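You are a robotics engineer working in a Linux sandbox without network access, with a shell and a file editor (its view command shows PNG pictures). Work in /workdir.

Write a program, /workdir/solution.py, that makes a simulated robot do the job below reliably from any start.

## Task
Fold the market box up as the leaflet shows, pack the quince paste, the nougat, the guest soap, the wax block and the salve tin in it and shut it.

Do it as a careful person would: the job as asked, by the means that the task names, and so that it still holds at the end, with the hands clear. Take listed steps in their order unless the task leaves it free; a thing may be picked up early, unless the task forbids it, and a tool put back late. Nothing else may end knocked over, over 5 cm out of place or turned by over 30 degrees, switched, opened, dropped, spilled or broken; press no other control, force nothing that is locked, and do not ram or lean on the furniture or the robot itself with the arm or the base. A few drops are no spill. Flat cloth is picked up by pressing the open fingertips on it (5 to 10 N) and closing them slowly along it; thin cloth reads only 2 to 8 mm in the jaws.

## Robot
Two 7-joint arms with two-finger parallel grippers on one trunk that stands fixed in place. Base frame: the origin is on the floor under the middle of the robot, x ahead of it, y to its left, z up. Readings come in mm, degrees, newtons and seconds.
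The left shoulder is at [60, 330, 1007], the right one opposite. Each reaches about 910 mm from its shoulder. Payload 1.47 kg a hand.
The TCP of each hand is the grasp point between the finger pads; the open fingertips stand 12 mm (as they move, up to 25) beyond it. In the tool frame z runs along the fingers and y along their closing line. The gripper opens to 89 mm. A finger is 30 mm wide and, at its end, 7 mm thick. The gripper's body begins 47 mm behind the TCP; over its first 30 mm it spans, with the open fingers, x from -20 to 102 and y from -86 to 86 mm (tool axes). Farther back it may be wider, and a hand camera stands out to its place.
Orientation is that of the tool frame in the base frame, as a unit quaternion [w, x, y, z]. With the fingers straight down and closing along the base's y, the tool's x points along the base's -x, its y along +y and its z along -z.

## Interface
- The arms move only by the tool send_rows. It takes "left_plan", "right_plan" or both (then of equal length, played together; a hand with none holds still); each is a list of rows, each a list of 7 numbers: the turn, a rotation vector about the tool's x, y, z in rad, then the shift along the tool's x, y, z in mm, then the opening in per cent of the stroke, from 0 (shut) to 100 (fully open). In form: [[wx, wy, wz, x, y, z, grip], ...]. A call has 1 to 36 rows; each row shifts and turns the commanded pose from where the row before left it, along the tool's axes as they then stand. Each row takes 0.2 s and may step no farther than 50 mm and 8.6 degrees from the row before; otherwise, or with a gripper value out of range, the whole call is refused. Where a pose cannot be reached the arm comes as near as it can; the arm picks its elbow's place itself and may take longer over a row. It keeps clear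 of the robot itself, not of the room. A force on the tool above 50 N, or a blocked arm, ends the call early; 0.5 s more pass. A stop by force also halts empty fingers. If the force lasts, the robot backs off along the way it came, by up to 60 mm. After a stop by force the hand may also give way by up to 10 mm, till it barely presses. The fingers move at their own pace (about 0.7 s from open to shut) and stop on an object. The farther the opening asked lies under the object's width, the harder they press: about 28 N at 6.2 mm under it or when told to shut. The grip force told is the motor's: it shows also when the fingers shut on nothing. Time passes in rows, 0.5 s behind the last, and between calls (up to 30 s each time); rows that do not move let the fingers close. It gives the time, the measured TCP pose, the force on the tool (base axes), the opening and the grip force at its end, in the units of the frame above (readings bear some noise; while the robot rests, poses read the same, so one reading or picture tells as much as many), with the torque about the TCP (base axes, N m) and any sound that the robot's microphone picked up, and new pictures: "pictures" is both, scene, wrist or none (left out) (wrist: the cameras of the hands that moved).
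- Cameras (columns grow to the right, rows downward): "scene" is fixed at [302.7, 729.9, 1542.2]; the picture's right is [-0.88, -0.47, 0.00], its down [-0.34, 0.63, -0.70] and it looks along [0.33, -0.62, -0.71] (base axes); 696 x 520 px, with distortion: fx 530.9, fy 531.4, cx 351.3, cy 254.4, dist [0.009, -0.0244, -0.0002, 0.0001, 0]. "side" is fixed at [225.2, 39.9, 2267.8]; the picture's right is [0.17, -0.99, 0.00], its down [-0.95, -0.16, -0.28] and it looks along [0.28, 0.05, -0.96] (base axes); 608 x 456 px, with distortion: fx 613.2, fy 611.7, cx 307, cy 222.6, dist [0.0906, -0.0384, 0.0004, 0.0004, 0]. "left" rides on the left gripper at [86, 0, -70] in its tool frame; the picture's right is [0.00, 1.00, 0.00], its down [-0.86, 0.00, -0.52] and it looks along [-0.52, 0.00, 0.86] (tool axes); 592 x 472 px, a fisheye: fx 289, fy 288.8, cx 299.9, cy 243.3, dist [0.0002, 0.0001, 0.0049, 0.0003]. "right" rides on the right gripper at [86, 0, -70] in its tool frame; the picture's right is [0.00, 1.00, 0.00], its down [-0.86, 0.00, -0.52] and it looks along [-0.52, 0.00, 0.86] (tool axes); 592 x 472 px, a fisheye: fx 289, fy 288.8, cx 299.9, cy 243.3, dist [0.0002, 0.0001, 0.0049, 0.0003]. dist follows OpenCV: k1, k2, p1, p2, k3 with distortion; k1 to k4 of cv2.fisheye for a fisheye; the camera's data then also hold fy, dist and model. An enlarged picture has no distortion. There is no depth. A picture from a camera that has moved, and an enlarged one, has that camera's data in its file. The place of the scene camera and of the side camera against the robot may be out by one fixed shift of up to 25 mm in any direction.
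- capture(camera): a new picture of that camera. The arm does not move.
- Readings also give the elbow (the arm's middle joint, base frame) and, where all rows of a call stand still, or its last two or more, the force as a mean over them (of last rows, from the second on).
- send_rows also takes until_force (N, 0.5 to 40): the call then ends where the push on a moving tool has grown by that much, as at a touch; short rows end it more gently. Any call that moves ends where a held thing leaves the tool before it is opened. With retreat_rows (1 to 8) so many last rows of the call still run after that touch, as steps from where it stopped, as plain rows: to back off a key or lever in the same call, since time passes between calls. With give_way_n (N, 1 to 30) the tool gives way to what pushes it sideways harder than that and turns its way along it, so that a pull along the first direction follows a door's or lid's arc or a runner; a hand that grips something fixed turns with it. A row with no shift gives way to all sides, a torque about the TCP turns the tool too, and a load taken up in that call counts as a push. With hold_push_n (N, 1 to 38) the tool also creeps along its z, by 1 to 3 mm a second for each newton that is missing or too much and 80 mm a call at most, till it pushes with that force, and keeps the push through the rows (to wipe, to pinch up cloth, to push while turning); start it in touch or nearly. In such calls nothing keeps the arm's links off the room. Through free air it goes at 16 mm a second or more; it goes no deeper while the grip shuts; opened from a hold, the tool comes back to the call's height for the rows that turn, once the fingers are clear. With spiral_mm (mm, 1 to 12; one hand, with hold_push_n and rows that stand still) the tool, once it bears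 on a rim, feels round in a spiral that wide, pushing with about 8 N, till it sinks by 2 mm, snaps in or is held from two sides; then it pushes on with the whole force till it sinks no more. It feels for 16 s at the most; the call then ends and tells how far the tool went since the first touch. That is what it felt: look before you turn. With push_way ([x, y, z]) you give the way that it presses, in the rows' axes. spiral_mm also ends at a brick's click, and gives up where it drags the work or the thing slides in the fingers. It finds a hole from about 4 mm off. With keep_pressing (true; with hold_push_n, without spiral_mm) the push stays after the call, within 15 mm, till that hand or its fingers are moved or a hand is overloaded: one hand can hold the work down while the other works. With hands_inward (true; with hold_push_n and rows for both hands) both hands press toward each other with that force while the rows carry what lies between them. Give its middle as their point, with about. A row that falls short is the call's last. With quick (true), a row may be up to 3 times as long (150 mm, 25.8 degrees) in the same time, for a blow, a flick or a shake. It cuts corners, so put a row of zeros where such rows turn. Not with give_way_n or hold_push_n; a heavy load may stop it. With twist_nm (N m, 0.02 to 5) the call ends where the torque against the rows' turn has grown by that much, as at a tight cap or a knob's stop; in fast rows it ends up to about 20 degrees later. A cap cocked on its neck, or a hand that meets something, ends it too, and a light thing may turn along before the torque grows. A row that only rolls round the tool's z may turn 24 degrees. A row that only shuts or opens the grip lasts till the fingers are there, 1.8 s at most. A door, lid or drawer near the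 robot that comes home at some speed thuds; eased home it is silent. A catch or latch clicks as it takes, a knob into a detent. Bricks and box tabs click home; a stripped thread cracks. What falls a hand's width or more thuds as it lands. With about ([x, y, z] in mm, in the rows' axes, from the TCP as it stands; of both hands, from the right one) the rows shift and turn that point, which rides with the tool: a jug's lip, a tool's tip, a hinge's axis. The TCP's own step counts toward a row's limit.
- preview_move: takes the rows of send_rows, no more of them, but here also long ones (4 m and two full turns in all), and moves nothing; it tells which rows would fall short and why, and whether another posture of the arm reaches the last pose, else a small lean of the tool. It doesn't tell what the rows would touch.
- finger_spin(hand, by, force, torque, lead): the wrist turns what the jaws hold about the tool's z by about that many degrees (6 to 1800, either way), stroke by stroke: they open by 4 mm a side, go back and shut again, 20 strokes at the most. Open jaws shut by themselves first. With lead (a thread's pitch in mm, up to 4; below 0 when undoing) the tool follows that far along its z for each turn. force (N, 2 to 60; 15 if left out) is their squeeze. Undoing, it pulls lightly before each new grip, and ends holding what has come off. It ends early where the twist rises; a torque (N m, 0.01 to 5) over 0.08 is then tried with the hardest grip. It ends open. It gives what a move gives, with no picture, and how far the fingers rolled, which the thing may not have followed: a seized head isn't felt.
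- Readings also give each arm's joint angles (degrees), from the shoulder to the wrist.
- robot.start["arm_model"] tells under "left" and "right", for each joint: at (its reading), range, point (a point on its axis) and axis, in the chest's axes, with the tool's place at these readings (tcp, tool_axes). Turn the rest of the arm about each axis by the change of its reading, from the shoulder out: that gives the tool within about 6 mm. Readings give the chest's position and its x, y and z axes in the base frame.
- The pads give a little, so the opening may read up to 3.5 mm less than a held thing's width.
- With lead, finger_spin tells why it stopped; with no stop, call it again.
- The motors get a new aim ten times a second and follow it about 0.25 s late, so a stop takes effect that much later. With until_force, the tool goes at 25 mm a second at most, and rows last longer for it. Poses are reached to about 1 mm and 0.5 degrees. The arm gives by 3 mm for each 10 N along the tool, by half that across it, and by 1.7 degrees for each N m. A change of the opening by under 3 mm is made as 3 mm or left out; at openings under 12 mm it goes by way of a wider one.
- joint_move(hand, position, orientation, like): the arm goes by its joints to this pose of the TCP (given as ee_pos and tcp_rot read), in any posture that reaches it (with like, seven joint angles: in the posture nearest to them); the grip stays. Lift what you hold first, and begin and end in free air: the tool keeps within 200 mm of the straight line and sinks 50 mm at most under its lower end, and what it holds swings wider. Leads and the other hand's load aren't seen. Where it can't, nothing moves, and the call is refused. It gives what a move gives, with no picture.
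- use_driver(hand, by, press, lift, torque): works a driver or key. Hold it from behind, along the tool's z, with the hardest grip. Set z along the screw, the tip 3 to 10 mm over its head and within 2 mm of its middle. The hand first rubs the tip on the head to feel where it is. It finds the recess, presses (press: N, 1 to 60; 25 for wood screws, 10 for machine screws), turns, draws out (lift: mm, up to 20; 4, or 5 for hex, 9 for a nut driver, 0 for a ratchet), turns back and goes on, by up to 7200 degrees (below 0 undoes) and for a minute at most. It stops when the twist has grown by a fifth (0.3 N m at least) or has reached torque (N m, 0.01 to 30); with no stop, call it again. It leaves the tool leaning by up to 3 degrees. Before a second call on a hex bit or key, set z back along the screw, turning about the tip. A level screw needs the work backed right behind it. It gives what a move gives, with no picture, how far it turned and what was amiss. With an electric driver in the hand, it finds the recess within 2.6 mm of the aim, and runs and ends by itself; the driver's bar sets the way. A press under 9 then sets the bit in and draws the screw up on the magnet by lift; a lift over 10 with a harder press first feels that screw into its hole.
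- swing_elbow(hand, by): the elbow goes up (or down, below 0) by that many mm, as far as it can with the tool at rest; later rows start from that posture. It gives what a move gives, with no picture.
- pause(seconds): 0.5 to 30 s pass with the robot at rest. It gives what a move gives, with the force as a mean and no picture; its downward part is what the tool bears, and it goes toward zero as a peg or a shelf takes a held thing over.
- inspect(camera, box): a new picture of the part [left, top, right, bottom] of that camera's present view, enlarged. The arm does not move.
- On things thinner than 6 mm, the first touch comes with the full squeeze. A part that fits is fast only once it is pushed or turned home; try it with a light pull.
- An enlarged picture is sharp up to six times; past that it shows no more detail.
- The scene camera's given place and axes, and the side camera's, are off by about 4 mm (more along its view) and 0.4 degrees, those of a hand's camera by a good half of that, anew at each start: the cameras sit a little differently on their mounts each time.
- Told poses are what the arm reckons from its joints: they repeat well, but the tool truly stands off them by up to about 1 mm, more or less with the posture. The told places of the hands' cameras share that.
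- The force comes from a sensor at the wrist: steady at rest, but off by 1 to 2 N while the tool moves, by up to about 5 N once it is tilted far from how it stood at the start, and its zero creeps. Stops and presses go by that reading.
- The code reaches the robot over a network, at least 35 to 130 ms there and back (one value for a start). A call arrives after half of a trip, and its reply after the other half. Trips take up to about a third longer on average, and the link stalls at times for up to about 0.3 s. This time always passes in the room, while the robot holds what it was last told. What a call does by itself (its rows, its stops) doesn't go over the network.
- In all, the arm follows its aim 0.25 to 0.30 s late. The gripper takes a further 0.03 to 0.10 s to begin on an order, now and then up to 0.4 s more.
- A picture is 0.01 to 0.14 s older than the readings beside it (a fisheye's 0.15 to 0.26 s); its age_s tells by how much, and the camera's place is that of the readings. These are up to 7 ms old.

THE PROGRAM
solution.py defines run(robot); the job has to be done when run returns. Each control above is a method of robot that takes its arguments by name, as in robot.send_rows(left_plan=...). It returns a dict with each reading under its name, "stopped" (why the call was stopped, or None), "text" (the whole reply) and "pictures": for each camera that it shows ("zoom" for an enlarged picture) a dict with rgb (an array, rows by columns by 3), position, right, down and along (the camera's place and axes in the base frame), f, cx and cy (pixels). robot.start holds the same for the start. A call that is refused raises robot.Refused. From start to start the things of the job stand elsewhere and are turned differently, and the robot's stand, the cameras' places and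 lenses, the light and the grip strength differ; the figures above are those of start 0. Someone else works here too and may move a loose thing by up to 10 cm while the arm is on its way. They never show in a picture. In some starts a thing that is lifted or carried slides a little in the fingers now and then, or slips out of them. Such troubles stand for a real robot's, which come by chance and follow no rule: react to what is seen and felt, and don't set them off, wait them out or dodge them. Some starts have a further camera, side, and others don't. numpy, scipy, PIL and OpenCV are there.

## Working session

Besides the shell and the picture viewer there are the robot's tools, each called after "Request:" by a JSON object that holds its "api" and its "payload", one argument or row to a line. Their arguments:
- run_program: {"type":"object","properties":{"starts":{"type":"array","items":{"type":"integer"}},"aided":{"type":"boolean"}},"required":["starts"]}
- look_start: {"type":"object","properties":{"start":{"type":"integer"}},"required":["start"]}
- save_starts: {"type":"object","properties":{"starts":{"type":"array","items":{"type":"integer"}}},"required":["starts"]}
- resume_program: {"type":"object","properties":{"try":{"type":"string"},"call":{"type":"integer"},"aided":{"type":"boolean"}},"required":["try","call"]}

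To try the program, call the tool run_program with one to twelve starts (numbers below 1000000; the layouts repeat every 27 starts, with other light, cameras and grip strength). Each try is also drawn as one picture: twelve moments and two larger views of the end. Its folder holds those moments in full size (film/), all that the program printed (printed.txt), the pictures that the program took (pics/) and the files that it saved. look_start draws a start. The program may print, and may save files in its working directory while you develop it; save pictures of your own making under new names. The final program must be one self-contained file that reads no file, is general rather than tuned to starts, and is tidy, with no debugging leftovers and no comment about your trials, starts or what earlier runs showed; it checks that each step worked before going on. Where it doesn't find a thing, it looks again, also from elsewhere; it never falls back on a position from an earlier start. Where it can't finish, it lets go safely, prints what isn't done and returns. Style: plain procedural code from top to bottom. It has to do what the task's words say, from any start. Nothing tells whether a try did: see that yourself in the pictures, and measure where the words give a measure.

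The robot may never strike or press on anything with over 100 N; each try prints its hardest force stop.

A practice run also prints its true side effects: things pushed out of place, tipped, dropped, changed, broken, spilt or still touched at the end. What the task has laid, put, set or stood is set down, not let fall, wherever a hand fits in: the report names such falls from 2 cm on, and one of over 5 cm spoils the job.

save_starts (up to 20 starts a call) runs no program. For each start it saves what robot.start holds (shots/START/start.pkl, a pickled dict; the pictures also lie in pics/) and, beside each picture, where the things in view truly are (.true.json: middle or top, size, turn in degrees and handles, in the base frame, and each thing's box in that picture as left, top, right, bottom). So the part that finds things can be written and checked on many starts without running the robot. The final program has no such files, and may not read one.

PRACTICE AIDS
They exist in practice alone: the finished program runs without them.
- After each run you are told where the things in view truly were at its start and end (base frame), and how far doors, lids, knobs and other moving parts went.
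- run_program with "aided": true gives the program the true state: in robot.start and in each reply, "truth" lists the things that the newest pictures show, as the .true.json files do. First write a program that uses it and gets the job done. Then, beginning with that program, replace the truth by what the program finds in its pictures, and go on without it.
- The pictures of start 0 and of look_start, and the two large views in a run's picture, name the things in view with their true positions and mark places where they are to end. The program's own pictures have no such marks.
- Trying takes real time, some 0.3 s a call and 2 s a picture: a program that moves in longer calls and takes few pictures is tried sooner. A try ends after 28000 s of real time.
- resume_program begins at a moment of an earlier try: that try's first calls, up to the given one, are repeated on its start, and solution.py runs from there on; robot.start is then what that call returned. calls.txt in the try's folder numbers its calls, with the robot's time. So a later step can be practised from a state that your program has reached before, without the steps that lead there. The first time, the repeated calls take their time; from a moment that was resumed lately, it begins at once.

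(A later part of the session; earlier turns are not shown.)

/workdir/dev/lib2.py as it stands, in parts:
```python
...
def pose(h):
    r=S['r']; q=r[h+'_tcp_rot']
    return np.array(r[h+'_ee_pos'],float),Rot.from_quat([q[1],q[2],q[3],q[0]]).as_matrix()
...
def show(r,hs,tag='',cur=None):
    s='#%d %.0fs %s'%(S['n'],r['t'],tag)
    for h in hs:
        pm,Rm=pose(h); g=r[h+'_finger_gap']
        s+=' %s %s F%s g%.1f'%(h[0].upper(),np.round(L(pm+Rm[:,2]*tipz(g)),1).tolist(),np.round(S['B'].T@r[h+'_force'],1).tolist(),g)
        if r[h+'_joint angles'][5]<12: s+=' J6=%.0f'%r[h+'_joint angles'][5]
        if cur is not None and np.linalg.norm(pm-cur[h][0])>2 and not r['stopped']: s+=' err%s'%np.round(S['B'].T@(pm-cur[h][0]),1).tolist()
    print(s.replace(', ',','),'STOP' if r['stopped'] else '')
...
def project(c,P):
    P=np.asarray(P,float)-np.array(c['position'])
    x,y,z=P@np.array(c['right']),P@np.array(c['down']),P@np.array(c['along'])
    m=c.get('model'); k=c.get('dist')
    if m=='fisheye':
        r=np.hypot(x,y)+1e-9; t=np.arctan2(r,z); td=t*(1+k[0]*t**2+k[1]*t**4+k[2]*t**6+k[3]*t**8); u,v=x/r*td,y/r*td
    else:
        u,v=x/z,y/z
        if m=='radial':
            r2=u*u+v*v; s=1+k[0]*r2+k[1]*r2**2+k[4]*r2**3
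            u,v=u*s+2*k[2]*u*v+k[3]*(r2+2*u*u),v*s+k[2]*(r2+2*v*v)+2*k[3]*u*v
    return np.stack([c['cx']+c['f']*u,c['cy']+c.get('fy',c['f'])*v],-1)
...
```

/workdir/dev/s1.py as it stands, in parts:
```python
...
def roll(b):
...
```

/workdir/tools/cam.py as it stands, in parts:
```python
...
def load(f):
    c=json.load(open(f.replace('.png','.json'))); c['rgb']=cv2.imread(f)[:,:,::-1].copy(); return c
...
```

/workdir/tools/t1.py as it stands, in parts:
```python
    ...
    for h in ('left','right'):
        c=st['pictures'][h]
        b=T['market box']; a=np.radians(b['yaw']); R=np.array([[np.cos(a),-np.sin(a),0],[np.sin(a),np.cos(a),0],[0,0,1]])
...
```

```bash
cd /workdir && cat > src/a_base.py <<'EOF'
"""Fold the market box, pack the five goods in it and shut it.

Box frame: origin in the middle of the base on the table, y toward the lid, z up.
Lengths are in mm and angles in degrees. A hand's aim is (TCP, rotation, opening).
"""
import re

import cv2
import numpy as np
from scipy.optimize import least_squares
from scipy.spatial.transform import Rotation

HANDS = ('left', 'right')
SHOULDER = {'left': np.array([60., 330., 1007.]), 'right': np.array([60., -330., 1007.])}
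OPEN = 88.8
S = {}


class Stuck(Exception):
    """A step did not work."""


# ---------------------------------------------------------------- geometry

def vec(*a):
    return np.array(a, float)


def unit(v):
    v = np.asarray(v, float)
    return v / (np.linalg.norm(v, axis=-1, keepdims=True) + 1e-12)


def sind(a):
    return np.sin(np.radians(a))


def cosd(a):
    return np.cos(np.radians(a))


def bearing(v):
    return np.degrees(np.arctan2(v[1], v[0]))


def wrap(a, period=360):
    return (a + period / 2) % period - period / 2


def rot(axis, a):
    return cv2.Rodrigues(unit(axis) * np.radians(a))[0]


def rz(a):
    return rot([0, 0, 1], a)


def frame(z, x):
    z = unit(z)
    x = unit(np.asarray(x, float) - z * (z @ x))
    return np.column_stack([x, np.cross(z, x), z])


def down(a):
    """Fingers straight down, the camera toward the bearing a."""
    return frame([0, 0, -1], [cosd(a), sind(a), 0])


def lean(toward, a):
    """Turn that leans the hand's upper end toward a bearing."""
    return rot([-sind(toward), cosd(toward), 0], a)


def inside(polygon, points):
    """Which of the points lie in the polygon."""
    x, y = points[..., 0], points[..., 1]
    result = np.zeros(x.shape, bool)
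    for (x0, y0), (x1, y1) in zip(polygon, np.roll(polygon, -1, 0)):
        if y0 != y1:
            result ^= ((y0 > y) != (y1 > y)) & (x < x0 + (y - y0) * (x1 - x0) / (y1 - y0))
    return result


def tip_ahead(gap):
    """How far the fingertips stand beyond the TCP."""
    return float(np.interp(gap, [0, 11, 22, 33, 44, 55, 66.7, 78, OPEN],
                           [24.9, 25.6, 25.8, 25.3, 24.2, 22.4, 20, 16.7, 12.5]))


def hand_blocks(gap):
    """The hand as blocks (low corner, high corner) in the tool frame."""
    t, g = tip_ahead(gap), gap / 2
    blocks = [((-26, -53, -170), (26, 53, -46)), ((-57, -25, -122), (0, 25, -82))]
    for s in (-1, 1):
        for y0, y1, z0, z1 in ((g, g + 7, t - 16, t), (g, g + 15, t - 50, t - 14),
                               (g - 8, g + 26, t - 62, t - 44), (10, 53 + .38 * gap, -70, t - 58)):
            blocks.append(((-16, min(s * y0, s * y1), z0), (16, max(s * y0, s * y1), z1)))
    return np.array(blocks, float)


# ---------------------------------------------------------------- the blank

def mirrored(points):
    return [(-x, y) for x, y in points]


def both_ways(points):
    return points + mirrored(points)[::-1]


def box_panels():
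    """name: (parent, a point of the hinge, its axis, the outline as it lies flat)."""
    panels = {
        'base': (None, (0, 0), (1, 0), both_ways([(86.3, -70.7), (86.3, 70.7)])),
        'front': ('base', (0, -70.7), (-1, 0), both_ways([(86, -70.7), (86, -121.1)])),
        'rim': ('front', (0, -121.1), (-1, 0), both_ways([(85, -121.1), (85, -126.8)])),
        'inner': ('rim', (0, -126.8), (-1, 0), both_ways([(84, -126.8), (81, -177.2)])),
        'back': ('base', (0, 70.7), (1, 0), both_ways([(86, 70.7), (86, 121.1)])),
        'lid': ('back', (0, 121.1), (1, 0), both_ways([(82.5, 121.1), (82.5, 253.7)])),
        'flap': ('lid', (0, 253.7), (1, 0), both_ways([(78, 253.7), (66, 296.4)]))}
    for side, s in (('right', 1), ('left', -1)):
        flip = list if s > 0 else mirrored
        panels[side + ' side'] = ('base', (s * 86.3, 0), (0, -s), flip(
            [(86.3, -67.6), (137, -67.6), (137, 67.6), (86.3, 67.6)]))
        panels[side + ' front ear'] = (side + ' side', (0, -67.6), (-1, 0), flip(
            [(89, -67.6), (89, -129), (125.3, -129), (135.3, -109), (135.3, -67.6)]))
        panels[side + ' back ear'] = (side + ' side', (0, 67.6), (1, 0), flip(
            [(89, 67.6), (89, 124.2), (125.3, 124.2), (135.3, 104.2), (135.3, 67.6)]))
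        panels[side + ' wing'] = ('lid', (s * 82, 0), (0, -s), flip(
            [(82, 126.5), (91, 128), (100, 134), (108, 142), (117, 157), (125.5, 174), (125.5, 231), (82, 247.5)]))
    return {name: (*p[:3], np.array(p[3], float)) for name, p in panels.items()}


PANELS = box_panels()


def folded(angles):
    """For each panel the turn and shift that take it from the flat blank to its place in the box frame."""
    places = {}
    for name, (parent, point, axis, _) in PANELS.items():
        R, t = places.get(parent, (np.eye(3), vec(0, 0, .9)))
        Q, p = rot([*axis, 0], angles.get(name, 0)), vec(*point, 0)
        places[name] = (R @ Q, t + R @ (p - Q @ p))
    return places


def on_blank(points):
    return np.any([inside(p[3], points) for p in PANELS.values()], 0)


def panel_edges(name, step=6):
    """Points along a panel's outline, their outward normals, and whether the flat blank ends there."""
    corners = PANELS[name][3]
    points, normals = [], []
    for a, b in zip(corners, np.roll(corners, -1, 0)):
        length = np.linalg.norm(b - a)
        normal = unit([b[1] - a[1], a[0] - b[0]])
        normal *= np.sign(normal @ (a - corners.mean(0)))
        count = int(length / step)
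        points += [a + (b - a) * (i + .5) / count for i in range(count)]
        normals += [normal] * count
    points, normals = np.array(points), np.array(normals)
    free = ~on_blank(points + 2 * normals) & ~on_blank(points + 6 * normals)
    return np.pad(points, ((0, 0), (0, 1))), np.pad(normals, ((0, 0), (0, 1))), free


EDGES = {name: panel_edges(name) for name in PANELS}
RIM = np.vstack([points[free, :2] for points, _, free in EDGES.values()])


def set_box(x, y, yaw):
    S['box'] = vec(x, y, yaw)


def W(p):
    """Box frame to base frame."""
    x, y, yaw = S['box']
    return np.asarray(p, float) @ rz(yaw).T + (x, y, S['table'])


def L(p):
    """Base frame to box frame."""
    x, y, yaw = S['box']
    return (np.asarray(p, float) - (x, y, S['table'])) @ rz(yaw)

EOF
cat > src/b_see.py <<'EOF'

# ---------------------------------------------------------------- cameras

def camera(view, errors=None):
    """Place and axes (right, down, along as columns) of a view, less the error of the camera's mount."""
    e = (S['mount'] if errors is None else errors)[view['hand']]
    return view['position'] + view['axes'] @ e[:3], view['axes'] @ cv2.Rodrigues(np.radians(e[3:]))[0]


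def pixels(view, local):
    """Fisheye projection of points given in the camera's axes."""
    x, y, z = np.moveaxis(local, -1, 0)
    r = np.hypot(x, y) + 1e-9
    t = np.arctan2(r, z)
    t = t * np.polyval([*view['dist'][::-1], 1], np.minimum(t, 1.5) ** 2) / r
    return np.stack([view['cx'] + view['f'] * x * t, view['cy'] + view['fy'] * y * t], -1)


def project(view, points, errors=None):
    position, axes = camera(view, errors)
    return pixels(view, (points - position) @ axes)


def sample(image, uv):
    flat = uv.reshape(-1, uv.shape[-2], 2).astype(np.float32)
    values = cv2.remap(image, flat[..., 0], flat[..., 1], cv2.INTER_LINEAR)
    return values.reshape(uv.shape[:-1] + image.shape[2:])


def pose(hand, reply=None):
    reply = reply or S['reply']
    w, x, y, z = reply[hand + '_tcp_rot']
    return vec(*reply[hand + '_ee_pos']), Rotation.from_quat([x, y, z, w]).as_matrix()


def other(hand):
    return HANDS[hand == 'left']


def make_view(hand, reply):
    """A hand camera's picture, with what the robot itself hides in it."""
    view = dict(reply['pictures'][hand], hand=hand)
    view['position'] = vec(*view['position'])
    view['axes'] = np.column_stack([view['right'], view['down'], view['along']])
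    view['log'] = np.log(view['rgb'].astype(np.float32) + 4)
    height, width = view['rgb'].shape[:2]
    clear = np.zeros((height, width), np.uint8)
    cv2.circle(clear, (int(view['cx']), int(view['cy'])), int(view['f'] * 1.0), 1, -1)
    p, R = pose(hand, reply)
    steps = np.stack(np.meshgrid(*[np.linspace(0, 1, 5)] * 3), -1).reshape(-1, 3)
    for low, high in hand_blocks(reply[hand + '_finger_gap']):
        local = ((low - 1.5 + steps * (high - low + 3)) @ R.T + p - view['position']) @ view['axes']
        cv2.fillConvexPoly(clear, cv2.convexHull(pixels(view, local).astype(np.int32)), 0)
    clear[:3] = clear[-3:] = 0
    view['clear'] = clear
    p, R = pose(other(hand), reply)
    gap = reply[other(hand) + '_finger_gap']
    wrist, elbow = p - 247 * R[:, 2], vec(*reply[other(hand) + '_elbow'])
    view['arm'] = [(p + R @ (0, s * y, z), r) for s in (-1, 1)
                   for y, z, r in ((gap / 2 + 3, 12, 20), (gap / 2 + 7, -12, 24), (gap / 2 + 15, -40, 40))]
    view['arm'] += [(p + R @ (0, 0, -z), 62) for z in (90, 130, 170, 210)] + [(p + R @ (90, 0, -85), 35)]
    view['arm'] += [(wrist + (elbow - wrist) * s, 75) for s in np.linspace(0, 1, 7)]
    return view


def visible(view, points):
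    """Which points are in the picture and not behind the robot."""
    seen = sample(view['clear'].astype(np.float32), project(view, points)) > .99
    rays = points - view['position']
    length = np.linalg.norm(rays, axis=-1)
    for centre, radius in view['arm']:
        along = np.clip(rays @ (centre - view['position']) / length ** 2, 0, 1)
        seen &= np.linalg.norm(along[..., None] * rays + view['position'] - centre, axis=-1) > radius
    return seen


def grid(x0, x1, y0, y1, step, height=0):
    """Points of a level plane; rows run along x and columns along y."""
    x, y = np.meshgrid(np.arange(x0, x1, step), np.arange(y0, y1, step), indexing='ij')
    return np.stack([x, y, np.full(x.shape, S['table'] + height)], -1).astype(float)


def tones(view, points):
    """Brightness, redness and yellowness at points, as logarithms against the table's wood."""
    if 'wood' not in view:
        near = edge_x(0) + 20 if 'edge' in S else 540
        spots = grid(near, near + 260, -450, 550, 12)
        values = sample(view['log'], project(view, spots))[visible(view, spots)]
        if len(values) < 30:
            raise Stuck('the table is not in view')
        low, high = np.percentile(values[:, 1], [15, 50])
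        view['wood'] = np.median(values[(values[:, 1] >= low) & (values[:, 1] <= high)], 0)
    r, g, b = np.moveaxis(sample(view['log'], project(view, points)) - view['wood'], -1, 0)
    return np.stack([g, r - g, g - b], -1)


def plan_view(views, points):
    """The views' tones merged at the points, the nearer camera counting more, and where any view saw."""
    total, weight = 0, 0
    for view in views:
        w = visible(view, points) * (400 / np.linalg.norm(points - view['position'], axis=-1)) ** 8
        total, weight = total + w[..., None] * tones(view, points), weight + w
    return total / (weight[..., None] + 1e-12), weight > 0


# ---------------------------------------------------------------- finding the box

def model_edges(view, angles, names):
    """The named panels' edge points that the view sees, as {name: (flat points, flat normals)}."""
    places = folded(angles)
    eye = L(view['position'])
    chosen = {}
    for name in names:
        R, t = places[name]
        points, normals, free = EDGES[name]
        children = [n for n in PANELS if PANELS[n][0] == name] + [name] * (name != 'base')
        for child in children:
            _, point, axis, _ = PANELS[child]
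            on_hinge = abs((points[:, :2] - point) @ (axis[1], -axis[0])) < 1
            free = free | on_hinge & (abs(angles.get(child, 0)) > 40)
        if abs((R @ (0, 0, 1))[2]) < .9:
            free = free | ~on_blank(points[:, :2] + 1.5 * normals[:, :2])
        facing = unit(eye - points @ R.T - t) @ R[:, 2]
        points = points + np.outer(np.sign(facing), (0, 0, .9))
        placed = points @ R.T + t
        seen = free & visible(view, W(placed))
        for cover, (Q, u) in places.items():
            if cover != name:
                a, b = (eye - u) @ Q, (placed - u) @ Q
                crossing = a[2] / (a[2] - b[:, 2] + 1e-9)
                hit = (crossing > 0) & (crossing < 1) & (abs(b[:, 2]) > 1.5)
                seen &= ~(hit & inside(PANELS[cover][3], a + crossing[:, None] * (b - a)))
        if seen.any():
            chosen[name] = (points[seen], normals[seen])
    return chosen


def place_edges(chosen, angles, box, table):
    """Base-frame points and normals of chosen edges."""
    places = folded(angles)
    points = np.vstack([p @ places[n][0].T + places[n][1] for n, (p, _) in chosen.items()])
    normals = np.vstack([v @ places[n][0].T for n, (_, v) in chosen.items()])
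    tangents = np.vstack([np.cross(v, (0, 0, 1)) @ places[n][0].T for n, (_, v) in chosen.items()])
    R = rz(box[2])
    return points @ R.T + (box[0], box[1], table), normals @ R.T, tangents @ R.T


def across(view, points, normals, tangents):
    """Picture places of edge points and the picture directions that lead across the edge, off the card."""
    uv = project(view, points)
    way = unit(project(view, points + tangents) - uv)[:, ::-1] * (1, -1)
    return uv, way * np.where(((project(view, points + normals) - uv) * way).sum(1) < 0, -1, 1)[:, None]


def edge_steps(view, uv, way, reach):
    """Offsets along each way, and how steeply the brightness falls there."""
    offsets = np.arange(-reach - 2, reach + 2.1, .5)
    line = uv[:, None] + offsets[:, None] * way[:, None]
    aside = way[:, None, ::-1] * (1, -1)
    green = view['rgb'][..., 1].astype(np.float32)
    profile = sum(sample(green, line + k * aside) for k in (-1.2, 0, 1.2)) / 3 + 8
    fall = (profile[:, 2:-6] + profile[:, 3:-5] - profile[:, 5:-3] - profile[:, 6:-2])
    return offsets[4:-4], fall / (profile[:, :-8] + profile[:, 8:])


def fit_box(views, names, hinges=(), reaches=(8, 4, 2.5, 2), calibrate=False):
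    """Move the box's model, with the named hinges, onto the edges in the views. Gives the share that is found."""
    angles = S['angles']
    prior = np.r_[S['box'], 0, [angles.get(h, 0) for h in hinges]]
    spread = np.r_[30, 30, 15, .5, [12] * len(hinges)]
    now = prior.copy()
    if calibrate:
        now = np.r_[now, S['table'], S['mount']['left'], S['mount']['right']]
        prior = np.r_[prior, S['table'], np.zeros(12)]
        spread = np.r_[spread, S['table doubt'], ([2] * 3 + [.25] * 3) * 2]

    def unpack(v):
        bent = dict(angles, **dict(zip(hinges, v[4:])))
        if calibrate:
            return v[:3], bent, v[-13], {'left': v[-12:-6], 'right': v[-6:]}
        return v[:3], bent, S['table'], S['mount']

    def misses(v):
        box, bent, table, mount = unpack(v)
        parts = [((project(view, place_edges(chosen, bent, box, table)[0], mount) - target) * way).sum(1) + v[3]
                 for view, chosen, target, way, _ in matches]
        return np.concatenate(parts)

    def residuals(v):
        return np.r_[misses(v) * weights, (v - prior) / spread * 1.5]

    share = 0
    for reach in reaches:
        matches = []
        for view in views:
            chosen = model_edges(view, angles, names)
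            if chosen:
                edges = place_edges(chosen, angles, S['box'], S['table'])
                uv, way = across(view, *edges)
                offsets, fall = edge_steps(view, uv, way, reach)
                flat = edges[0][:, 2] < S['table'] + 3
                fall = np.where(flat[:, None], fall, np.maximum(fall, -.7 * fall))
                best = (np.minimum(fall, .2) + .1 * fall - .06 * (offsets / reach) ** 2).argmax(1)
                near = np.maximum(fall, 0) ** 4 * (abs(offsets - offsets[best, None]) < 1.3) + 1e-12
                shift = (near * offsets).sum(1) / near.sum(1)
                strength = np.clip((fall[np.arange(len(best)), best] - .03) / .07, 0, 1)
                matches.append((view, chosen, uv + way * shift[:, None], way, strength))
        if sum(len(m[2]) for m in matches) < 20:
            return 0
        strength = np.concatenate([m[4] for m in matches])
        for scale in (reach, reach / 2, max(.5, reach / 4)):
            weights = strength / np.sqrt(1 + (misses(now) / scale) ** 2)
            now = least_squares(residuals, now, method='lm', x_scale=spread, max_nfev=3 * len(now) + 4).x
        S['box'], bent, S['table'], S['mount'] = unpack(now)
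        angles.update(bent)
        share = np.mean((abs(misses(now)) < 1.1) & (strength > .3))
    return share


def find_blank(views):
    """Search the whole table for the flat blank. Gives the share of its outline that is found."""
    step = 5
    points = grid(200, 1050, -600, 700, step)
    tone, seen = plan_view(views, points)
    card = (seen * np.clip(np.minimum((tone[..., 0] - .35) / .15, (.01 - tone[..., 1]) / .04), -1, 1))
    around = np.stack(np.meshgrid(*[np.arange(-70, 71) * step] * 2, indexing='ij'), -1)
    found = []
    for yaw in range(0, 360, 4):
        shape = on_blank(around @ rz(yaw)[:2, :2]).astype(np.uint8)
        stencil = 2.6 * shape - 1.6 * cv2.dilate(shape, np.ones((11, 11), np.uint8))
        score = cv2.filter2D(card, -1, stencil, borderType=cv2.BORDER_CONSTANT)
        at = np.unravel_index(score.argmax(), score.shape)
        found.append((score[at], *points[at][:2], wrap(yaw)))
    first = max(found)
    second = max(f for f in found if abs(wrap(f[3] - first[3])) > 90)
    fits = []
    for _, *box in (first, second):
        set_box(*box)
        fits.append((fit_box(views, PANELS, reaches=(10, 5, 3)), *S['box']))
    set_box(*max(fits)[1:])
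    return fit_box(views, PANELS, reaches=(3, 2), calibrate=True)


# ---------------------------------------------------------------- the table

def edge_x(y):
    """Where the table's near edge lies."""
    return S['edge'][0] + S['edge'][1] * y


def find_edge(views):
    """The table's near edge: the line at which the redder floor gives way to the wood."""
    step = 2
    points = grid(250, 640, -330, 450, step)
    local = L(points)[..., :2]
    card = cv2.dilate(on_blank(local).astype(np.uint8), np.ones((9, 9), np.uint8)) > 0
    total = np.zeros(points.shape[:2], np.float32)
    for view in views:
        tone = tones(view, points)
        good = visible(view, points) & ~card & (points[..., 0] < view['position'][0] + 10)
        floor = np.clip(np.hypot(tone[..., 1], tone[..., 2]) / .09, 0, 1).astype(np.float32)
        change = cv2.filter2D(floor, -1, np.repeat([[1.], [-1.]], 10, 0) / 10)
        total += change * cv2.erode(good.astype(np.uint8), np.ones((21, 1), np.uint8))
    rows, columns = np.indices(total.shape).astype(np.float32)
    lines = []
    for slope in np.arange(-.25, .25, .004):
        score = cv2.remap(total, columns, rows + np.float32(slope * points[..., 1] / step), cv2.INTER_LINEAR).mean(1)
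        lines.append((score.max(), points[score.argmax(), 0, 0] - step / 2, slope))
    score, *line = max(lines)
    return score, vec(*line)
EOF
cat > tools/dv.py <<'EOF'
import sys,pickle,json,glob,time,numpy as np,cv2
for f in sorted(glob.glob('/workdir/src/[a-e]_*.py')): exec(compile(open(f).read(),f,'exec'))
def truth(s):
    T={}
    for f in glob.glob(f'/workdir/shots/{s}/pics/*.true.json'):
        for t in json.load(open(f))['things']: T[t['name']]=t
    return T
def fresh():
    S.clear(); S.update({'table':740.,'table doubt':15,'mount':{h:np.zeros(6) for h in HANDS},'angles':{}})
def start(s):
    fresh(); st=pickle.load(open(f'/workdir/shots/{s}/start.pkl','rb')); S['reply']=st
    return [make_view(h,st) for h in HANDS],truth(s)
def draw(view,names=PANELS,k=2):
    im=cv2.resize(view['rgb'][:,:,::-1],None,fx=k,fy=k,interpolation=cv2.INTER_CUBIC)
    cs,_=cv2.findContours(cv2.resize(view['clear'],None,fx=k,fy=k),0,1); cv2.drawContours(im,cs,-1,(255,0,0),1)
    ch=model_edges(view,S['angles'],names)
    if ch:
        for u in project(view,place_edges(ch,S['angles'],S['box'],S['table'])[0]): cv2.circle(im,tuple(np.round(((u+.5)*k-.5)*8).astype(int)),8,(0,0,255),-1,16,3)
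    return im
EOF
cat > tools/t2.py <<'EOF'
exec(open('/workdir/tools/dv.py').read())
for s in map(int,sys.argv[1:]):
    V,T=start(s); t=time.time(); sh=find_blank(V); t1=time.time()-t; b=T['market box']
    sc,e=find_edge(V)
    print(s,'share %.2f'%sh,np.round(S['box']-[*b['centre'][:2],b['yaw']],1),'z %.1f'%S['table'],np.round(S['mount']['left'],1),'edge %.2f'%sc,np.round(e,3),'%.1fs %.1fs'%(t1,time.time()-t))
    if s==int(sys.argv[1]): cv2.imwrite('view/a.png',np.hstack([draw(v) for v in V]))
EOF
python3 tools/t2.py 5 $(seq 0 26)
```

```text
5 share 0.99 [ 2.8 -0.5 -0.2] z 738.2 [-0.8 -1.  -3.2  0.1 -0.2 -0.2] edge 0.12 [ 3.65e+02 -6.00e-03] 1.5s 1.6s
0 share 0.97 [ 0.6 -3.3 -0.5] z 741.3 [-0.6 -0.3  1.  -0.   0.2  0.1] edge 0.05 [ 3.39e+02 -1.00e-02] 1.3s 1.5s
1 share 0.97 [-1.   1.2 -0. ] z 741.6 [ 0.1  0.6  0.7  0.1  0.1 -0.1] edge 0.03 [2.85e+02 1.80e-02] 1.4s 1.5s
2 share 1.00 [-0.7 -2.1  0.1] z 740.4 [-0.  -0.2 -0.4  0.   0.   0.1] edge 0.02 [2.73e+02 5.40e-02] 1.3s 1.4s
3 share 1.00 [-3.2  1.2  0.1] z 743.0 [ 0.3  0.6  0.2 -0.1  0.1  0. ] edge 0.03 [ 3.07e+02 -9.00e-02] 1.3s 1.5s
4 share 0.98 [-1.2  2.  -0.1] z 741.2 [ 0.1  0.7  0.7  0.   0.1 -0. ] edge 0.09 [ 3.13e+02 -2.60e-02] 1.4s 1.5s
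5 share 0.99 [ 2.8 -0.5 -0.2] z 738.2 [-0.8 -1.  -3.2  0.1 -0.2 -0.2] edge 0.12 [ 3.65e+02 -6.00e-03] 1.4s 1.6s
6 share 1.00 [-1.9 -1.8  0. ] z 742.4 [-0.1 -0.6  0.4  0.2 -0.1  0. ] edge 0.01 [ 2.95e+02 -2.00e-03] 1.3s 1.4s
7 share 0.97 [-2.7  1.2 -0.2] z 741.9 [-0.4  0.6 -0.8 -0.1 -0.1  0.1] edge 0.03 [ 4.05e+02 -1.58e-01] 1.4s 1.6s
8 share 0.97 [-2.3 -1.5  0.3] z 742.6 [1.7 0.3 0.5 0.  0.2 0. ] edge 0.07 [ 4.59e+02 -1.74e-01] 1.5s 1.6s
9 share 1.00 [-1.5 -2.  -0. ] z 739.7 [-0.2  0.   0.5  0.1 -0.  -0. ] edge 0.02 [ 2.83e+02 -2.00e-03] 1.3s 1.5s
10 share 1.00 [-1.1  0.6 -0.5] z 740.7 [ 0.9 -0.4  0.5  0.2  0.   0.1] edge 0.02 [ 3.33e+02 -2.06e-01] 1.4s 1.6s
11 share 0.99 [-1.4 -1.4 -0. ] z 737.6 [ 0.9 -0.6  0.5  0.  -0.   0.2] edge 0.09 [ 5.23e+02 -1.00e-02] 1.5s 1.6s
12 share 1.00 [-4.4 -1.5 -0. ] z 740.8 [-0.8 -0.  -1.9 -0.1 -0.1 -0. ] edge 0.02 [ 3.05e+02 -2.60e-02] 1.5s 1.6s
13 share 0.98 [-0.5 -2.6  0.3] z 739.6 [ 1.1  0.4 -0.7 -0.1  0.  -0.1] edge 0.02 [ 4.13e+02 -3.80e-02] 1.5s 1.7s
14 share 1.00 [-2.  -1.3  0. ] z 742.1 [-0.3  0.2  0.5  0.1  0.1 -0.1] edge 0.00 [2.93e+02 1.62e-01] 1.5s 1.6s
15 share 0.98 [-0.7  2.  -0.2] z 739.7 [ 0.5 -1.3 -0.8  0.1  0.1  0. ] edge 0.03 [2.81e+02 1.42e-01] 1.5s 1.7s
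16 share 0.97 [-0.8  1.6 -0. ] z 739.6 [-0.2  0.6  0.6 -0.   0.1 -0.1] edge 0.36 [4.59e+02 2.00e-03] 1.5s 1.7s
17 share 1.00 [-0.3  0.8 -0.5] z 738.5 [-0.9  0.9  0.  -0.  -0.1 -0.1] edge 0.02 [3.03e+02 3.00e-02] 1.6s 1.8s
18 share 1.00 [-1.8  0.4  0.3] z 742.0 [ 1.8  0.1  0.4  0.   0.1 -0.1] edge 0.03 [2.59e+02 1.22e-01] 1.6s 1.7s
19 share 0.98 [0.2 0.6 0.5] z 738.7 [ 0.1 -0.4 -0.6  0.   0.1  0.1] edge 0.01 [2.61e+02 1.38e-01] 1.5s 1.7s
20 share 1.00 [ 0.5 -0.   0.1] z 740.0 [-0.2 -0.1  0.1  0.1  0.  -0. ] edge 0.00 [ 3.81e+02 -9.80e-02] 1.5s 1.7s
21 share 0.98 [ 2.6  0.2 -0.1] z 739.4 [-1.1  0.  -0.1  0.  -0.1 -0.1] edge 0.03 [ 3.31e+02 -4.20e-02] 1.6s 1.8s
22 share 0.97 [-1.1  0.3 -0. ] z 740.5 [-0.1  0.4 -1.1 -0.1  0.   0.1] edge 0.04 [ 3.15e+02 -1.66e-01] 1.6s 1.8s
23 share 0.97 [-1.5 -1.3 -0.2] z 742.2 [ 0.9  0.9  0.5 -0.   0.2 -0. ] edge 0.12 [ 4.59e+02 -2.00e-03] 1.6s 1.7s
24 share 0.99 [ 1.8 -3.5  0.1] z 737.1 [0.5 0.6 1.6 0.  0.3 0. ] edge 0.04 [2.91e+02 2.20e-02] 1.6s 1.8s
25 share 0.99 [-1.  -1.4  0.1] z 741.1 [ 0.6  1.4  1.4 -0.2  0.1 -0.2] edge 0.04 [ 2.83e+02 -5.40e-02] 1.6s 1.7s
26 share 0.97 [-1.4  1.7  0.2] z 741.0 [ 0.2 -0.6 -0.5 -0.   0.1  0. ] edge 0.03 [ 3.43e+02 -1.00e-02] 1.6s 1.7s
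```

View /workdir/view/a.png

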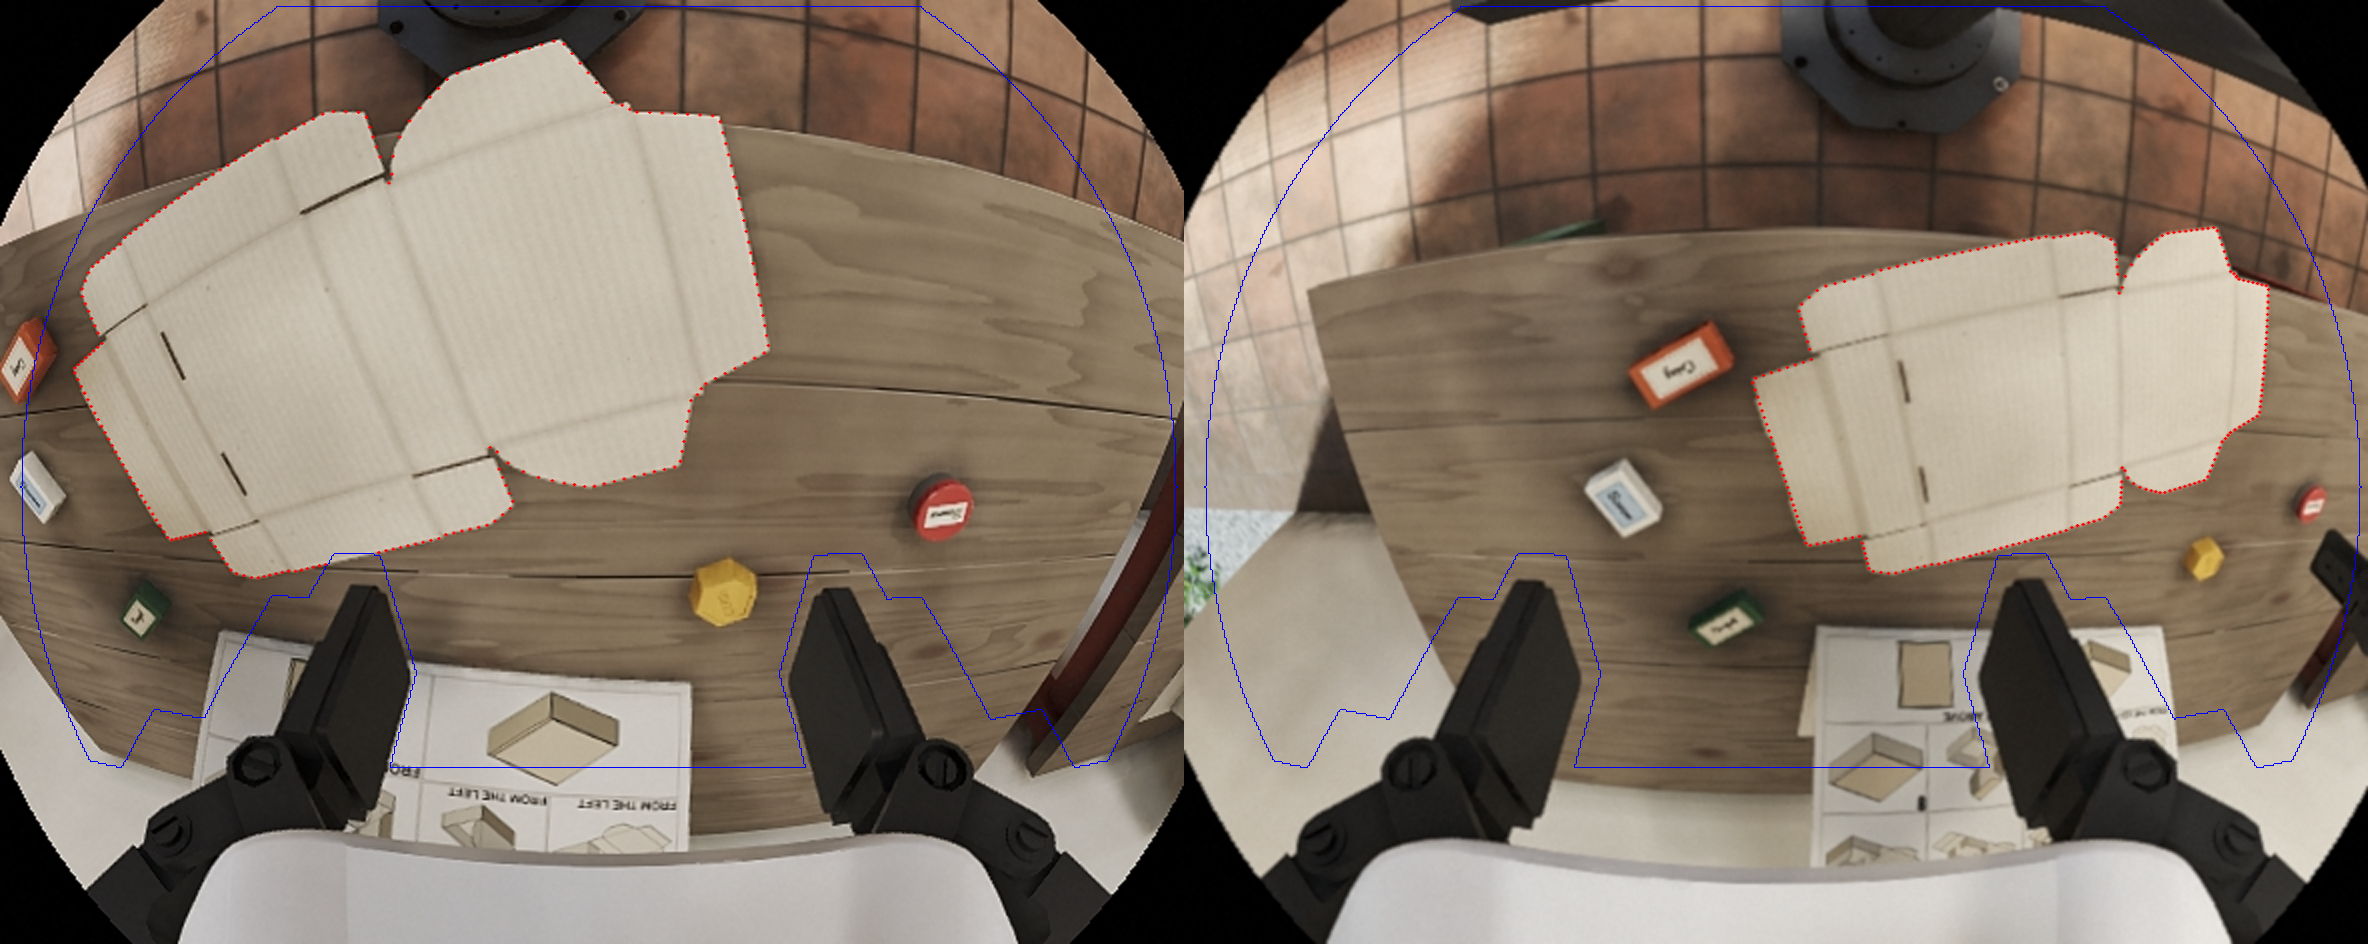

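```bash
cd /workdir && python3 - <<'EOF'
s=open('src/b_see.py').read()
s=s.replace("good = visible(view, points) & ~card & (points[..., 0] < view['position'][0] + 10)","good = visible(view, points) & ~card & (points[..., 0] < view['position'][0] + S.get('dev', 10))")
s+='''

def map_table(views):
    """How far each spot of the table is from anything that is not bare wood, the box or one of the goods."""
    points = grid(200, 1100, -700, 800, 4)
    free = np.zeros(points.shape[:2], bool)
    for view in views:
        tone = tones(view, points)
        free |= visible(view, points) & (tone[..., 0] < .45) & (np.hypot(tone[..., 1], tone[..., 2]) < .075)
    free |= cv2.dilate(on_blank(L(points)[..., :2]).astype(np.uint8), np.ones((5, 5), np.uint8)) > 0
    for x, y, _ in S['goods'].values():
        free |= np.hypot(points[..., 0] - x, points[..., 1] - y) < 48
    free = cv2.medianBlur(free.astype(np.uint8), 7)
    free[points[..., 0] < edge_x(points[..., 1]) + 15] = 1
    count, parts, stats, _ = cv2.connectedComponentsWithStats(1 - free)
    free[stats[parts, cv2.CC_STAT_AREA] < 150] = 1
    S['room'] = 4 * (cv2.distanceTransform(free, cv2.DIST_L2, 5) - cv2.distanceTransform(1 - free, cv2.DIST_L2, 5))


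def room(points):
    """Distance from the leaflet, the wall and the table's ends."""
    cells = np.round((np.asarray(points)[..., :2] - (200, -700)) / 4).astype(int)
    cells = np.clip(cells, 0, np.array(S['room'].shape) - 1)
    return S['room'][cells[..., 0], cells[..., 1]]


# ---------------------------------------------------------------- the goods

def block(length, width):
    return vec(length / 2, width / 2) * [(1, 1), (-1, 1), (-1, -1), (1, -1)]


def regular(corners, radius):
    a = np.arange(corners) * 360 / corners
    return radius * np.column_stack([cosd(a), sind(a)])


HEIGHT = 20
GOODS = {  # outline, the turn that repeats it, the hue and least depth of its colour, its place in the box
    'quince paste': dict(outline=block(70, 36), repeat=180, hue=(10, 48), depth=.3, slot=(-39, -27)),
    'nougat': dict(outline=block(70, 34), repeat=180, hue=(130, 195), depth=.24, slot=(39, -28)),
    'wax block': dict(outline=regular(6, 25), repeat=60, hue=(60, 110), depth=.3, slot=(-52, 25)),
    'salve tin': dict(outline=regular(24, 23), repeat=15, hue=(335, 368), depth=.42, slot=(52, 25)),
    'guest soap': dict(outline=block(56, 40), repeat=180, hue=(200, 260), depth=.08, slot=(0, 30))}


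def colour_mask(name, tone):
    hue = np.degrees(np.arctan2(tone[..., 2], tone[..., 1]))
    low, high = GOODS[name]['hue']
    mask = ((hue - low) % 360 < high - low) & (np.hypot(tone[..., 1], tone[..., 2]) > GOODS[name]['depth'])
    return mask & (tone[..., 0] > (.12 if name == 'guest soap' else -1.4))


def outside_silhouette(name, points, place, eye):
    """How far points of the level of its top lie outside a good's silhouette; eye is relative to that level."""
    top = GOODS[name]['outline'] @ rz(place[2])[:2, :2].T + place[:2]
    foot = eye[:2] + (top - eye[:2]) * eye[2] / (eye[2] + HEIGHT)
    sides = np.roll(top, -1, 0) - top
    normals = unit(np.vstack([sides, eye[:2] - place[:2], place[:2] - eye[:2]]))[:, ::-1] * (1, -1)
    return (points @ normals.T - (np.vstack([top, foot]) @ normals.T).max(0)).max(1)


def spot_good(name, view, points, allowed):
    """The best match for a good in a plan view: (misfit, [x, y, yaw]), or None."""
    step = points[1, 0, 0] - points[0, 0, 0]
    tone, seen = tones(view, points), visible(view, points)
    mask = (colour_mask(name, tone) & seen & allowed).astype(np.uint8)
    mask = cv2.morphologyEx(mask, cv2.MORPH_OPEN, np.ones((2, 2), np.uint8), anchor=(0, 0), borderValue=0)[:-1, :-1]
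    mask = np.pad(mask, ((1, 0), (1, 0)))
    _, parts = cv2.connectedComponents(cv2.dilate(mask, np.ones((int(8 / step) | 1,) * 2, np.uint8)))
    sure = cv2.erode((seen & allowed).astype(np.uint8), np.ones((5, 5), np.uint8), borderValue=0)
    area = cv2.contourArea(GOODS[name]['outline'].astype(np.float32))
    eye = view['position'] - (0, 0, points[0, 0, 2])
    matches = []
    for part in np.flatnonzero(np.bincount((parts * mask).ravel())[1:] * step ** 2 > .2 * area) + 1:
        hull = cv2.convexHull(cv2.findNonZero((parts == part) * mask))
        if not .45 < cv2.contourArea(hull) * step ** 2 / area < 2.4:
            continue
        filled = cv2.fillConvexPoly(np.zeros_like(mask), hull, 1)
        border = (filled > cv2.erode(filled, np.ones((3, 3), np.uint8))) & (mask > 0)
        rim = points[border & (sure > 0)][:, :2]
        if len(rim) * step < 60:
            continue
        middle = points[filled > 0][:, :2].mean(0)
        starts = [vec(*middle, a) for a in np.arange(0, GOODS[name]['repeat'], 15)]
        start = min(starts, key=lambda v: np.std(outside_silhouette(name, rim, v, eye)))
        fit = least_squares(lambda v: np.r_[outside_silhouette(name, rim, v, eye) - v[3], .1 * len(rim) ** .5 * v[3]],
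                            np.r_[start, 0], loss='soft_l1', max_nfev=25)
        misfit = np.mean(abs(fit.fun)) + .4 * abs(fit.x[3]) + 3 * (1 - len(rim) / border.sum())
        if name == 'guest soap' and np.percentile(-tone[filled > 0][:, 1:].sum(1), 85) < .36:
            misfit += 1.5
        matches.append((misfit, fit.x[:3]))
    return min(matches, key=lambda m: m[0], default=None)


def off_box(points, eye):
    """Which points are not hidden by the box, nor have it behind them."""
    result = np.ones(points.shape[:-1], bool)
    for name, (R, t) in folded(S['angles']).items():
        a, b = (L(eye) - t) @ R, (L(points) - t) @ R
        result &= ~inside(PANELS[name][3], a + (a[2] / (a[2] - b[..., 2] + 1e-9))[..., None] * (b - a))
    return cv2.erode(result.astype(np.uint8), np.ones((5, 5), np.uint8)) > 0


def find_goods(views, names, points):
    """Look for goods on the table, within a plan grid at the level of their tops. Gives {name: [x, y, yaw]}."""
    found = {}
    on_table = points[..., 0] > edge_x(points[..., 1]) - 20
    for view in views:
        for name in names:
            allowed = on_table & off_box(points, view['position']) if name == 'guest soap' else on_table
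            match = spot_good(name, view, points, allowed)
            if match and match[0] < 3.5:
                misfit = match[0] + np.linalg.norm(match[1][:2] - view['position'][:2]) / 300
                found[name] = min(found.get(name, (np.inf,)), (misfit, match[1]), key=lambda m: m[0])
    return {name: place for name, (_, place) in found.items()}
'''
open('src/b_see.py','w').write(s)
EOF
cat > tools/t2.py <<'EOF'
exec(open('/workdir/tools/dv.py').read())
ims=[]; out={}
for s in map(int,sys.argv[1:]):
    V,T=start(s); S['dev']=200; sh=find_blank(V); b=T['market box']
    sc,S['edge']=find_edge(V); t=time.time()
    S['goods']=find_goods(V,GOODS,grid(330,960,-520,640,2,HEIGHT)); t=time.time()-t
    map_table(V)
    print(s,'edge %.2f %.0f %.3f'%(sc,*S['edge']),'%.1fs'%t,' '.join(n[:2]+(' -' if n not in S['goods'] else '(%.0f,%.0f,%.0f)'%(*(S['goods'][n][:2]-T[n]['centre'][:2]),wrap(S['goods'][n][2]-T[n]['yaw'],GOODS[n]['repeat']))) for n in GOODS if n in T))
    P=grid(200,1100,-700,800,4); tone,seen=plan_view(V,P)
    im=np.clip(np.exp(np.stack([tone[...,0]-tone[...,2]-.19,tone[...,0],tone[...,0]+tone[...,1]+.14],-1))*95*seen[...,None],0,255).astype(np.uint8)
    cs,_=cv2.findContours((S['room']>0).astype(np.uint8),1,1); cv2.drawContours(im,cs,-1,(255,255,0),1)
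    cv2.line(im,(0,int((edge_x(-700)-200)/4)),(375,int((edge_x(800)-200)/4)),(0,255,0),1)
    im=im[::-1,::-1].copy(); cv2.putText(im,str(s),(3,15),0,.5,(0,255,255)); ims.append(im)
    out[s]=dict(S); out[s].pop('reply')
pickle.dump(out,open('view/surveys.pkl','wb'))
while len(ims)%5: ims.append(ims[0]*0)
cv2.imwrite('view/a.png',np.vstack([np.hstack(ims[i:i+5]) for i in range(0,len(ims),5)]))
EOF
python3 tools/t2.py $(seq 0 26)
```

```text
0 edge 0.35 407 0.006 1.7s qu(1,-7,-1) no(-1,-6,0) wa - sa(8,5,-2) gu(3,-8,0)
1 edge 0.78 405 0.002 1.8s qu(-2,-0,1) no(-2,0,0) wa(-3,-0,-30) sa(-0,1,6) gu(-2,0,0)
2 edge 0.45 409 0.006 1.6s qu(0,-4,-2) no(-0,-1,1) wa(-1,-2,28) sa(1,-1,-0) gu(-1,-2,0)
3 edge 0.43 451 0.002 1.7s qu(-2,-1,-2) no(-3,1,-1) wa(-5,-1,28) sa - gu(-1,1,1)
4 edge 0.39 359 0.002 1.7s qu(-0,2,4) no(-1,1,0) wa(-4,2,30) sa(3,9,1) gu(-1,1,-0)
5 edge 0.29 365 0.006 1.6s qu(3,-2,0) no(3,-2,0) wa(1,-1,29) sa(11,15,5) gu(3,-2,-0)
6 edge 0.66 451 -0.006 1.5s qu(-4,-1,-1) no(-5,-1,-1) wa(-3,-3,-27) sa - gu(-2,-2,1)
7 edge 0.19 493 -0.226 1.5s qu - no - wa(-4,-1,-26) sa(-1,2,7) gu(-2,0,-0)
8 edge 0.33 461 -0.002 1.6s qu(-1,-2,0) no(-2,-2,-0) wa(-3,-3,-27) sa - gu(-2,-2,-0)
9 edge 0.34 497 0.002 1.5s qu(-1,-10,-2) no(-2,-2,-0) wa - sa(9,-1,-4) gu(-3,-3,-3)
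10 edge 0.80 459 0.006 1.6s qu(-1,1,-0) no(-2,1,-1) wa(-3,-1,-30) sa(1,2,3) gu(-2,1,-1)
11 edge 0.13 357 0.014 1.5s qu(-1,-3,1) no(-2,-2,0) wa(-1,-2,-26) sa(-2,-1,-4) gu(-2,-3,1)
12 edge 0.43 499 0.014 1.5s qu(-3,-2,-1) no(-5,-2,-0) wa - sa(5,19,3) gu(-5,-5,-1)
13 edge 0.40 457 0.010 1.5s qu(1,-1,-1) no(-1,1,-1) wa(-3,-1,29) sa(-0,0,-3) gu(-1,-1,-1)
14 edge 0.27 443 0.002 1.5s qu - no(-3,-2,-0) wa - sa - gu -
15 edge 0.88 451 0.002 1.8s qu(-0,1,0) no(-2,0,0) wa(-3,-1,22) sa(10,16,-6) gu(-1,1,0)
16 edge 0.58 457 0.006 1.6s qu(-0,-0,0) no(-2,0,-0) wa(-1,-1,-28) sa(1,2,-6) gu(-1,-0,0)
17 edge 0.24 503 0.014 1.8s qu(-1,-1,-1) no - wa - sa(15,4,-2) gu -
18 edge 0.88 411 0.002 1.6s qu(1,-0,-2) no(-2,0,-0) wa(-3,-2,27) sa(9,14,-3) gu(-1,-0,0)
19 edge 0.28 453 0.006 1.5s qu(2,-2,-1) no(2,-1,-1) wa(-2,-1,19) sa - gu -
20 edge 0.16 491 0.030 1.5s qu - no - wa(0,0,20) sa - gu -
21 edge 0.69 415 -0.002 1.6s qu(3,-1,-0) no(2,-1,0) wa(1,-1,-30) sa(4,1,-5) gu(4,-2,1)
22 edge 0.62 407 0.010 1.6s qu(-2,-1,-1) no(-2,-1,-1) wa(-2,-1,28) sa(7,14,-2) gu(-1,-2,-1)
23 edge 0.25 449 -0.006 1.5s qu(-1,-1,1) no(-2,-1,1) wa(-3,-4,-21) sa - gu(-3,-2,-0)
24 edge 0.34 411 0.010 1.5s qu(3,-5,1) no(2,-3,0) wa(0,-5,-29) sa(10,16,1) gu(2,-4,-1)
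25 edge 0.79 363 -0.006 1.6s qu(0,-2,-0) no(-1,-1,1) wa(-4,-2,28) sa(2,3,-5) gu(0,-1,0)
26 edge 0.76 407 0.002 1.6s qu(-1,1,-0) no(-2,2,-0) wa(-3,-0,28) sa(1,4,-1) gu(-3,1,1)
```

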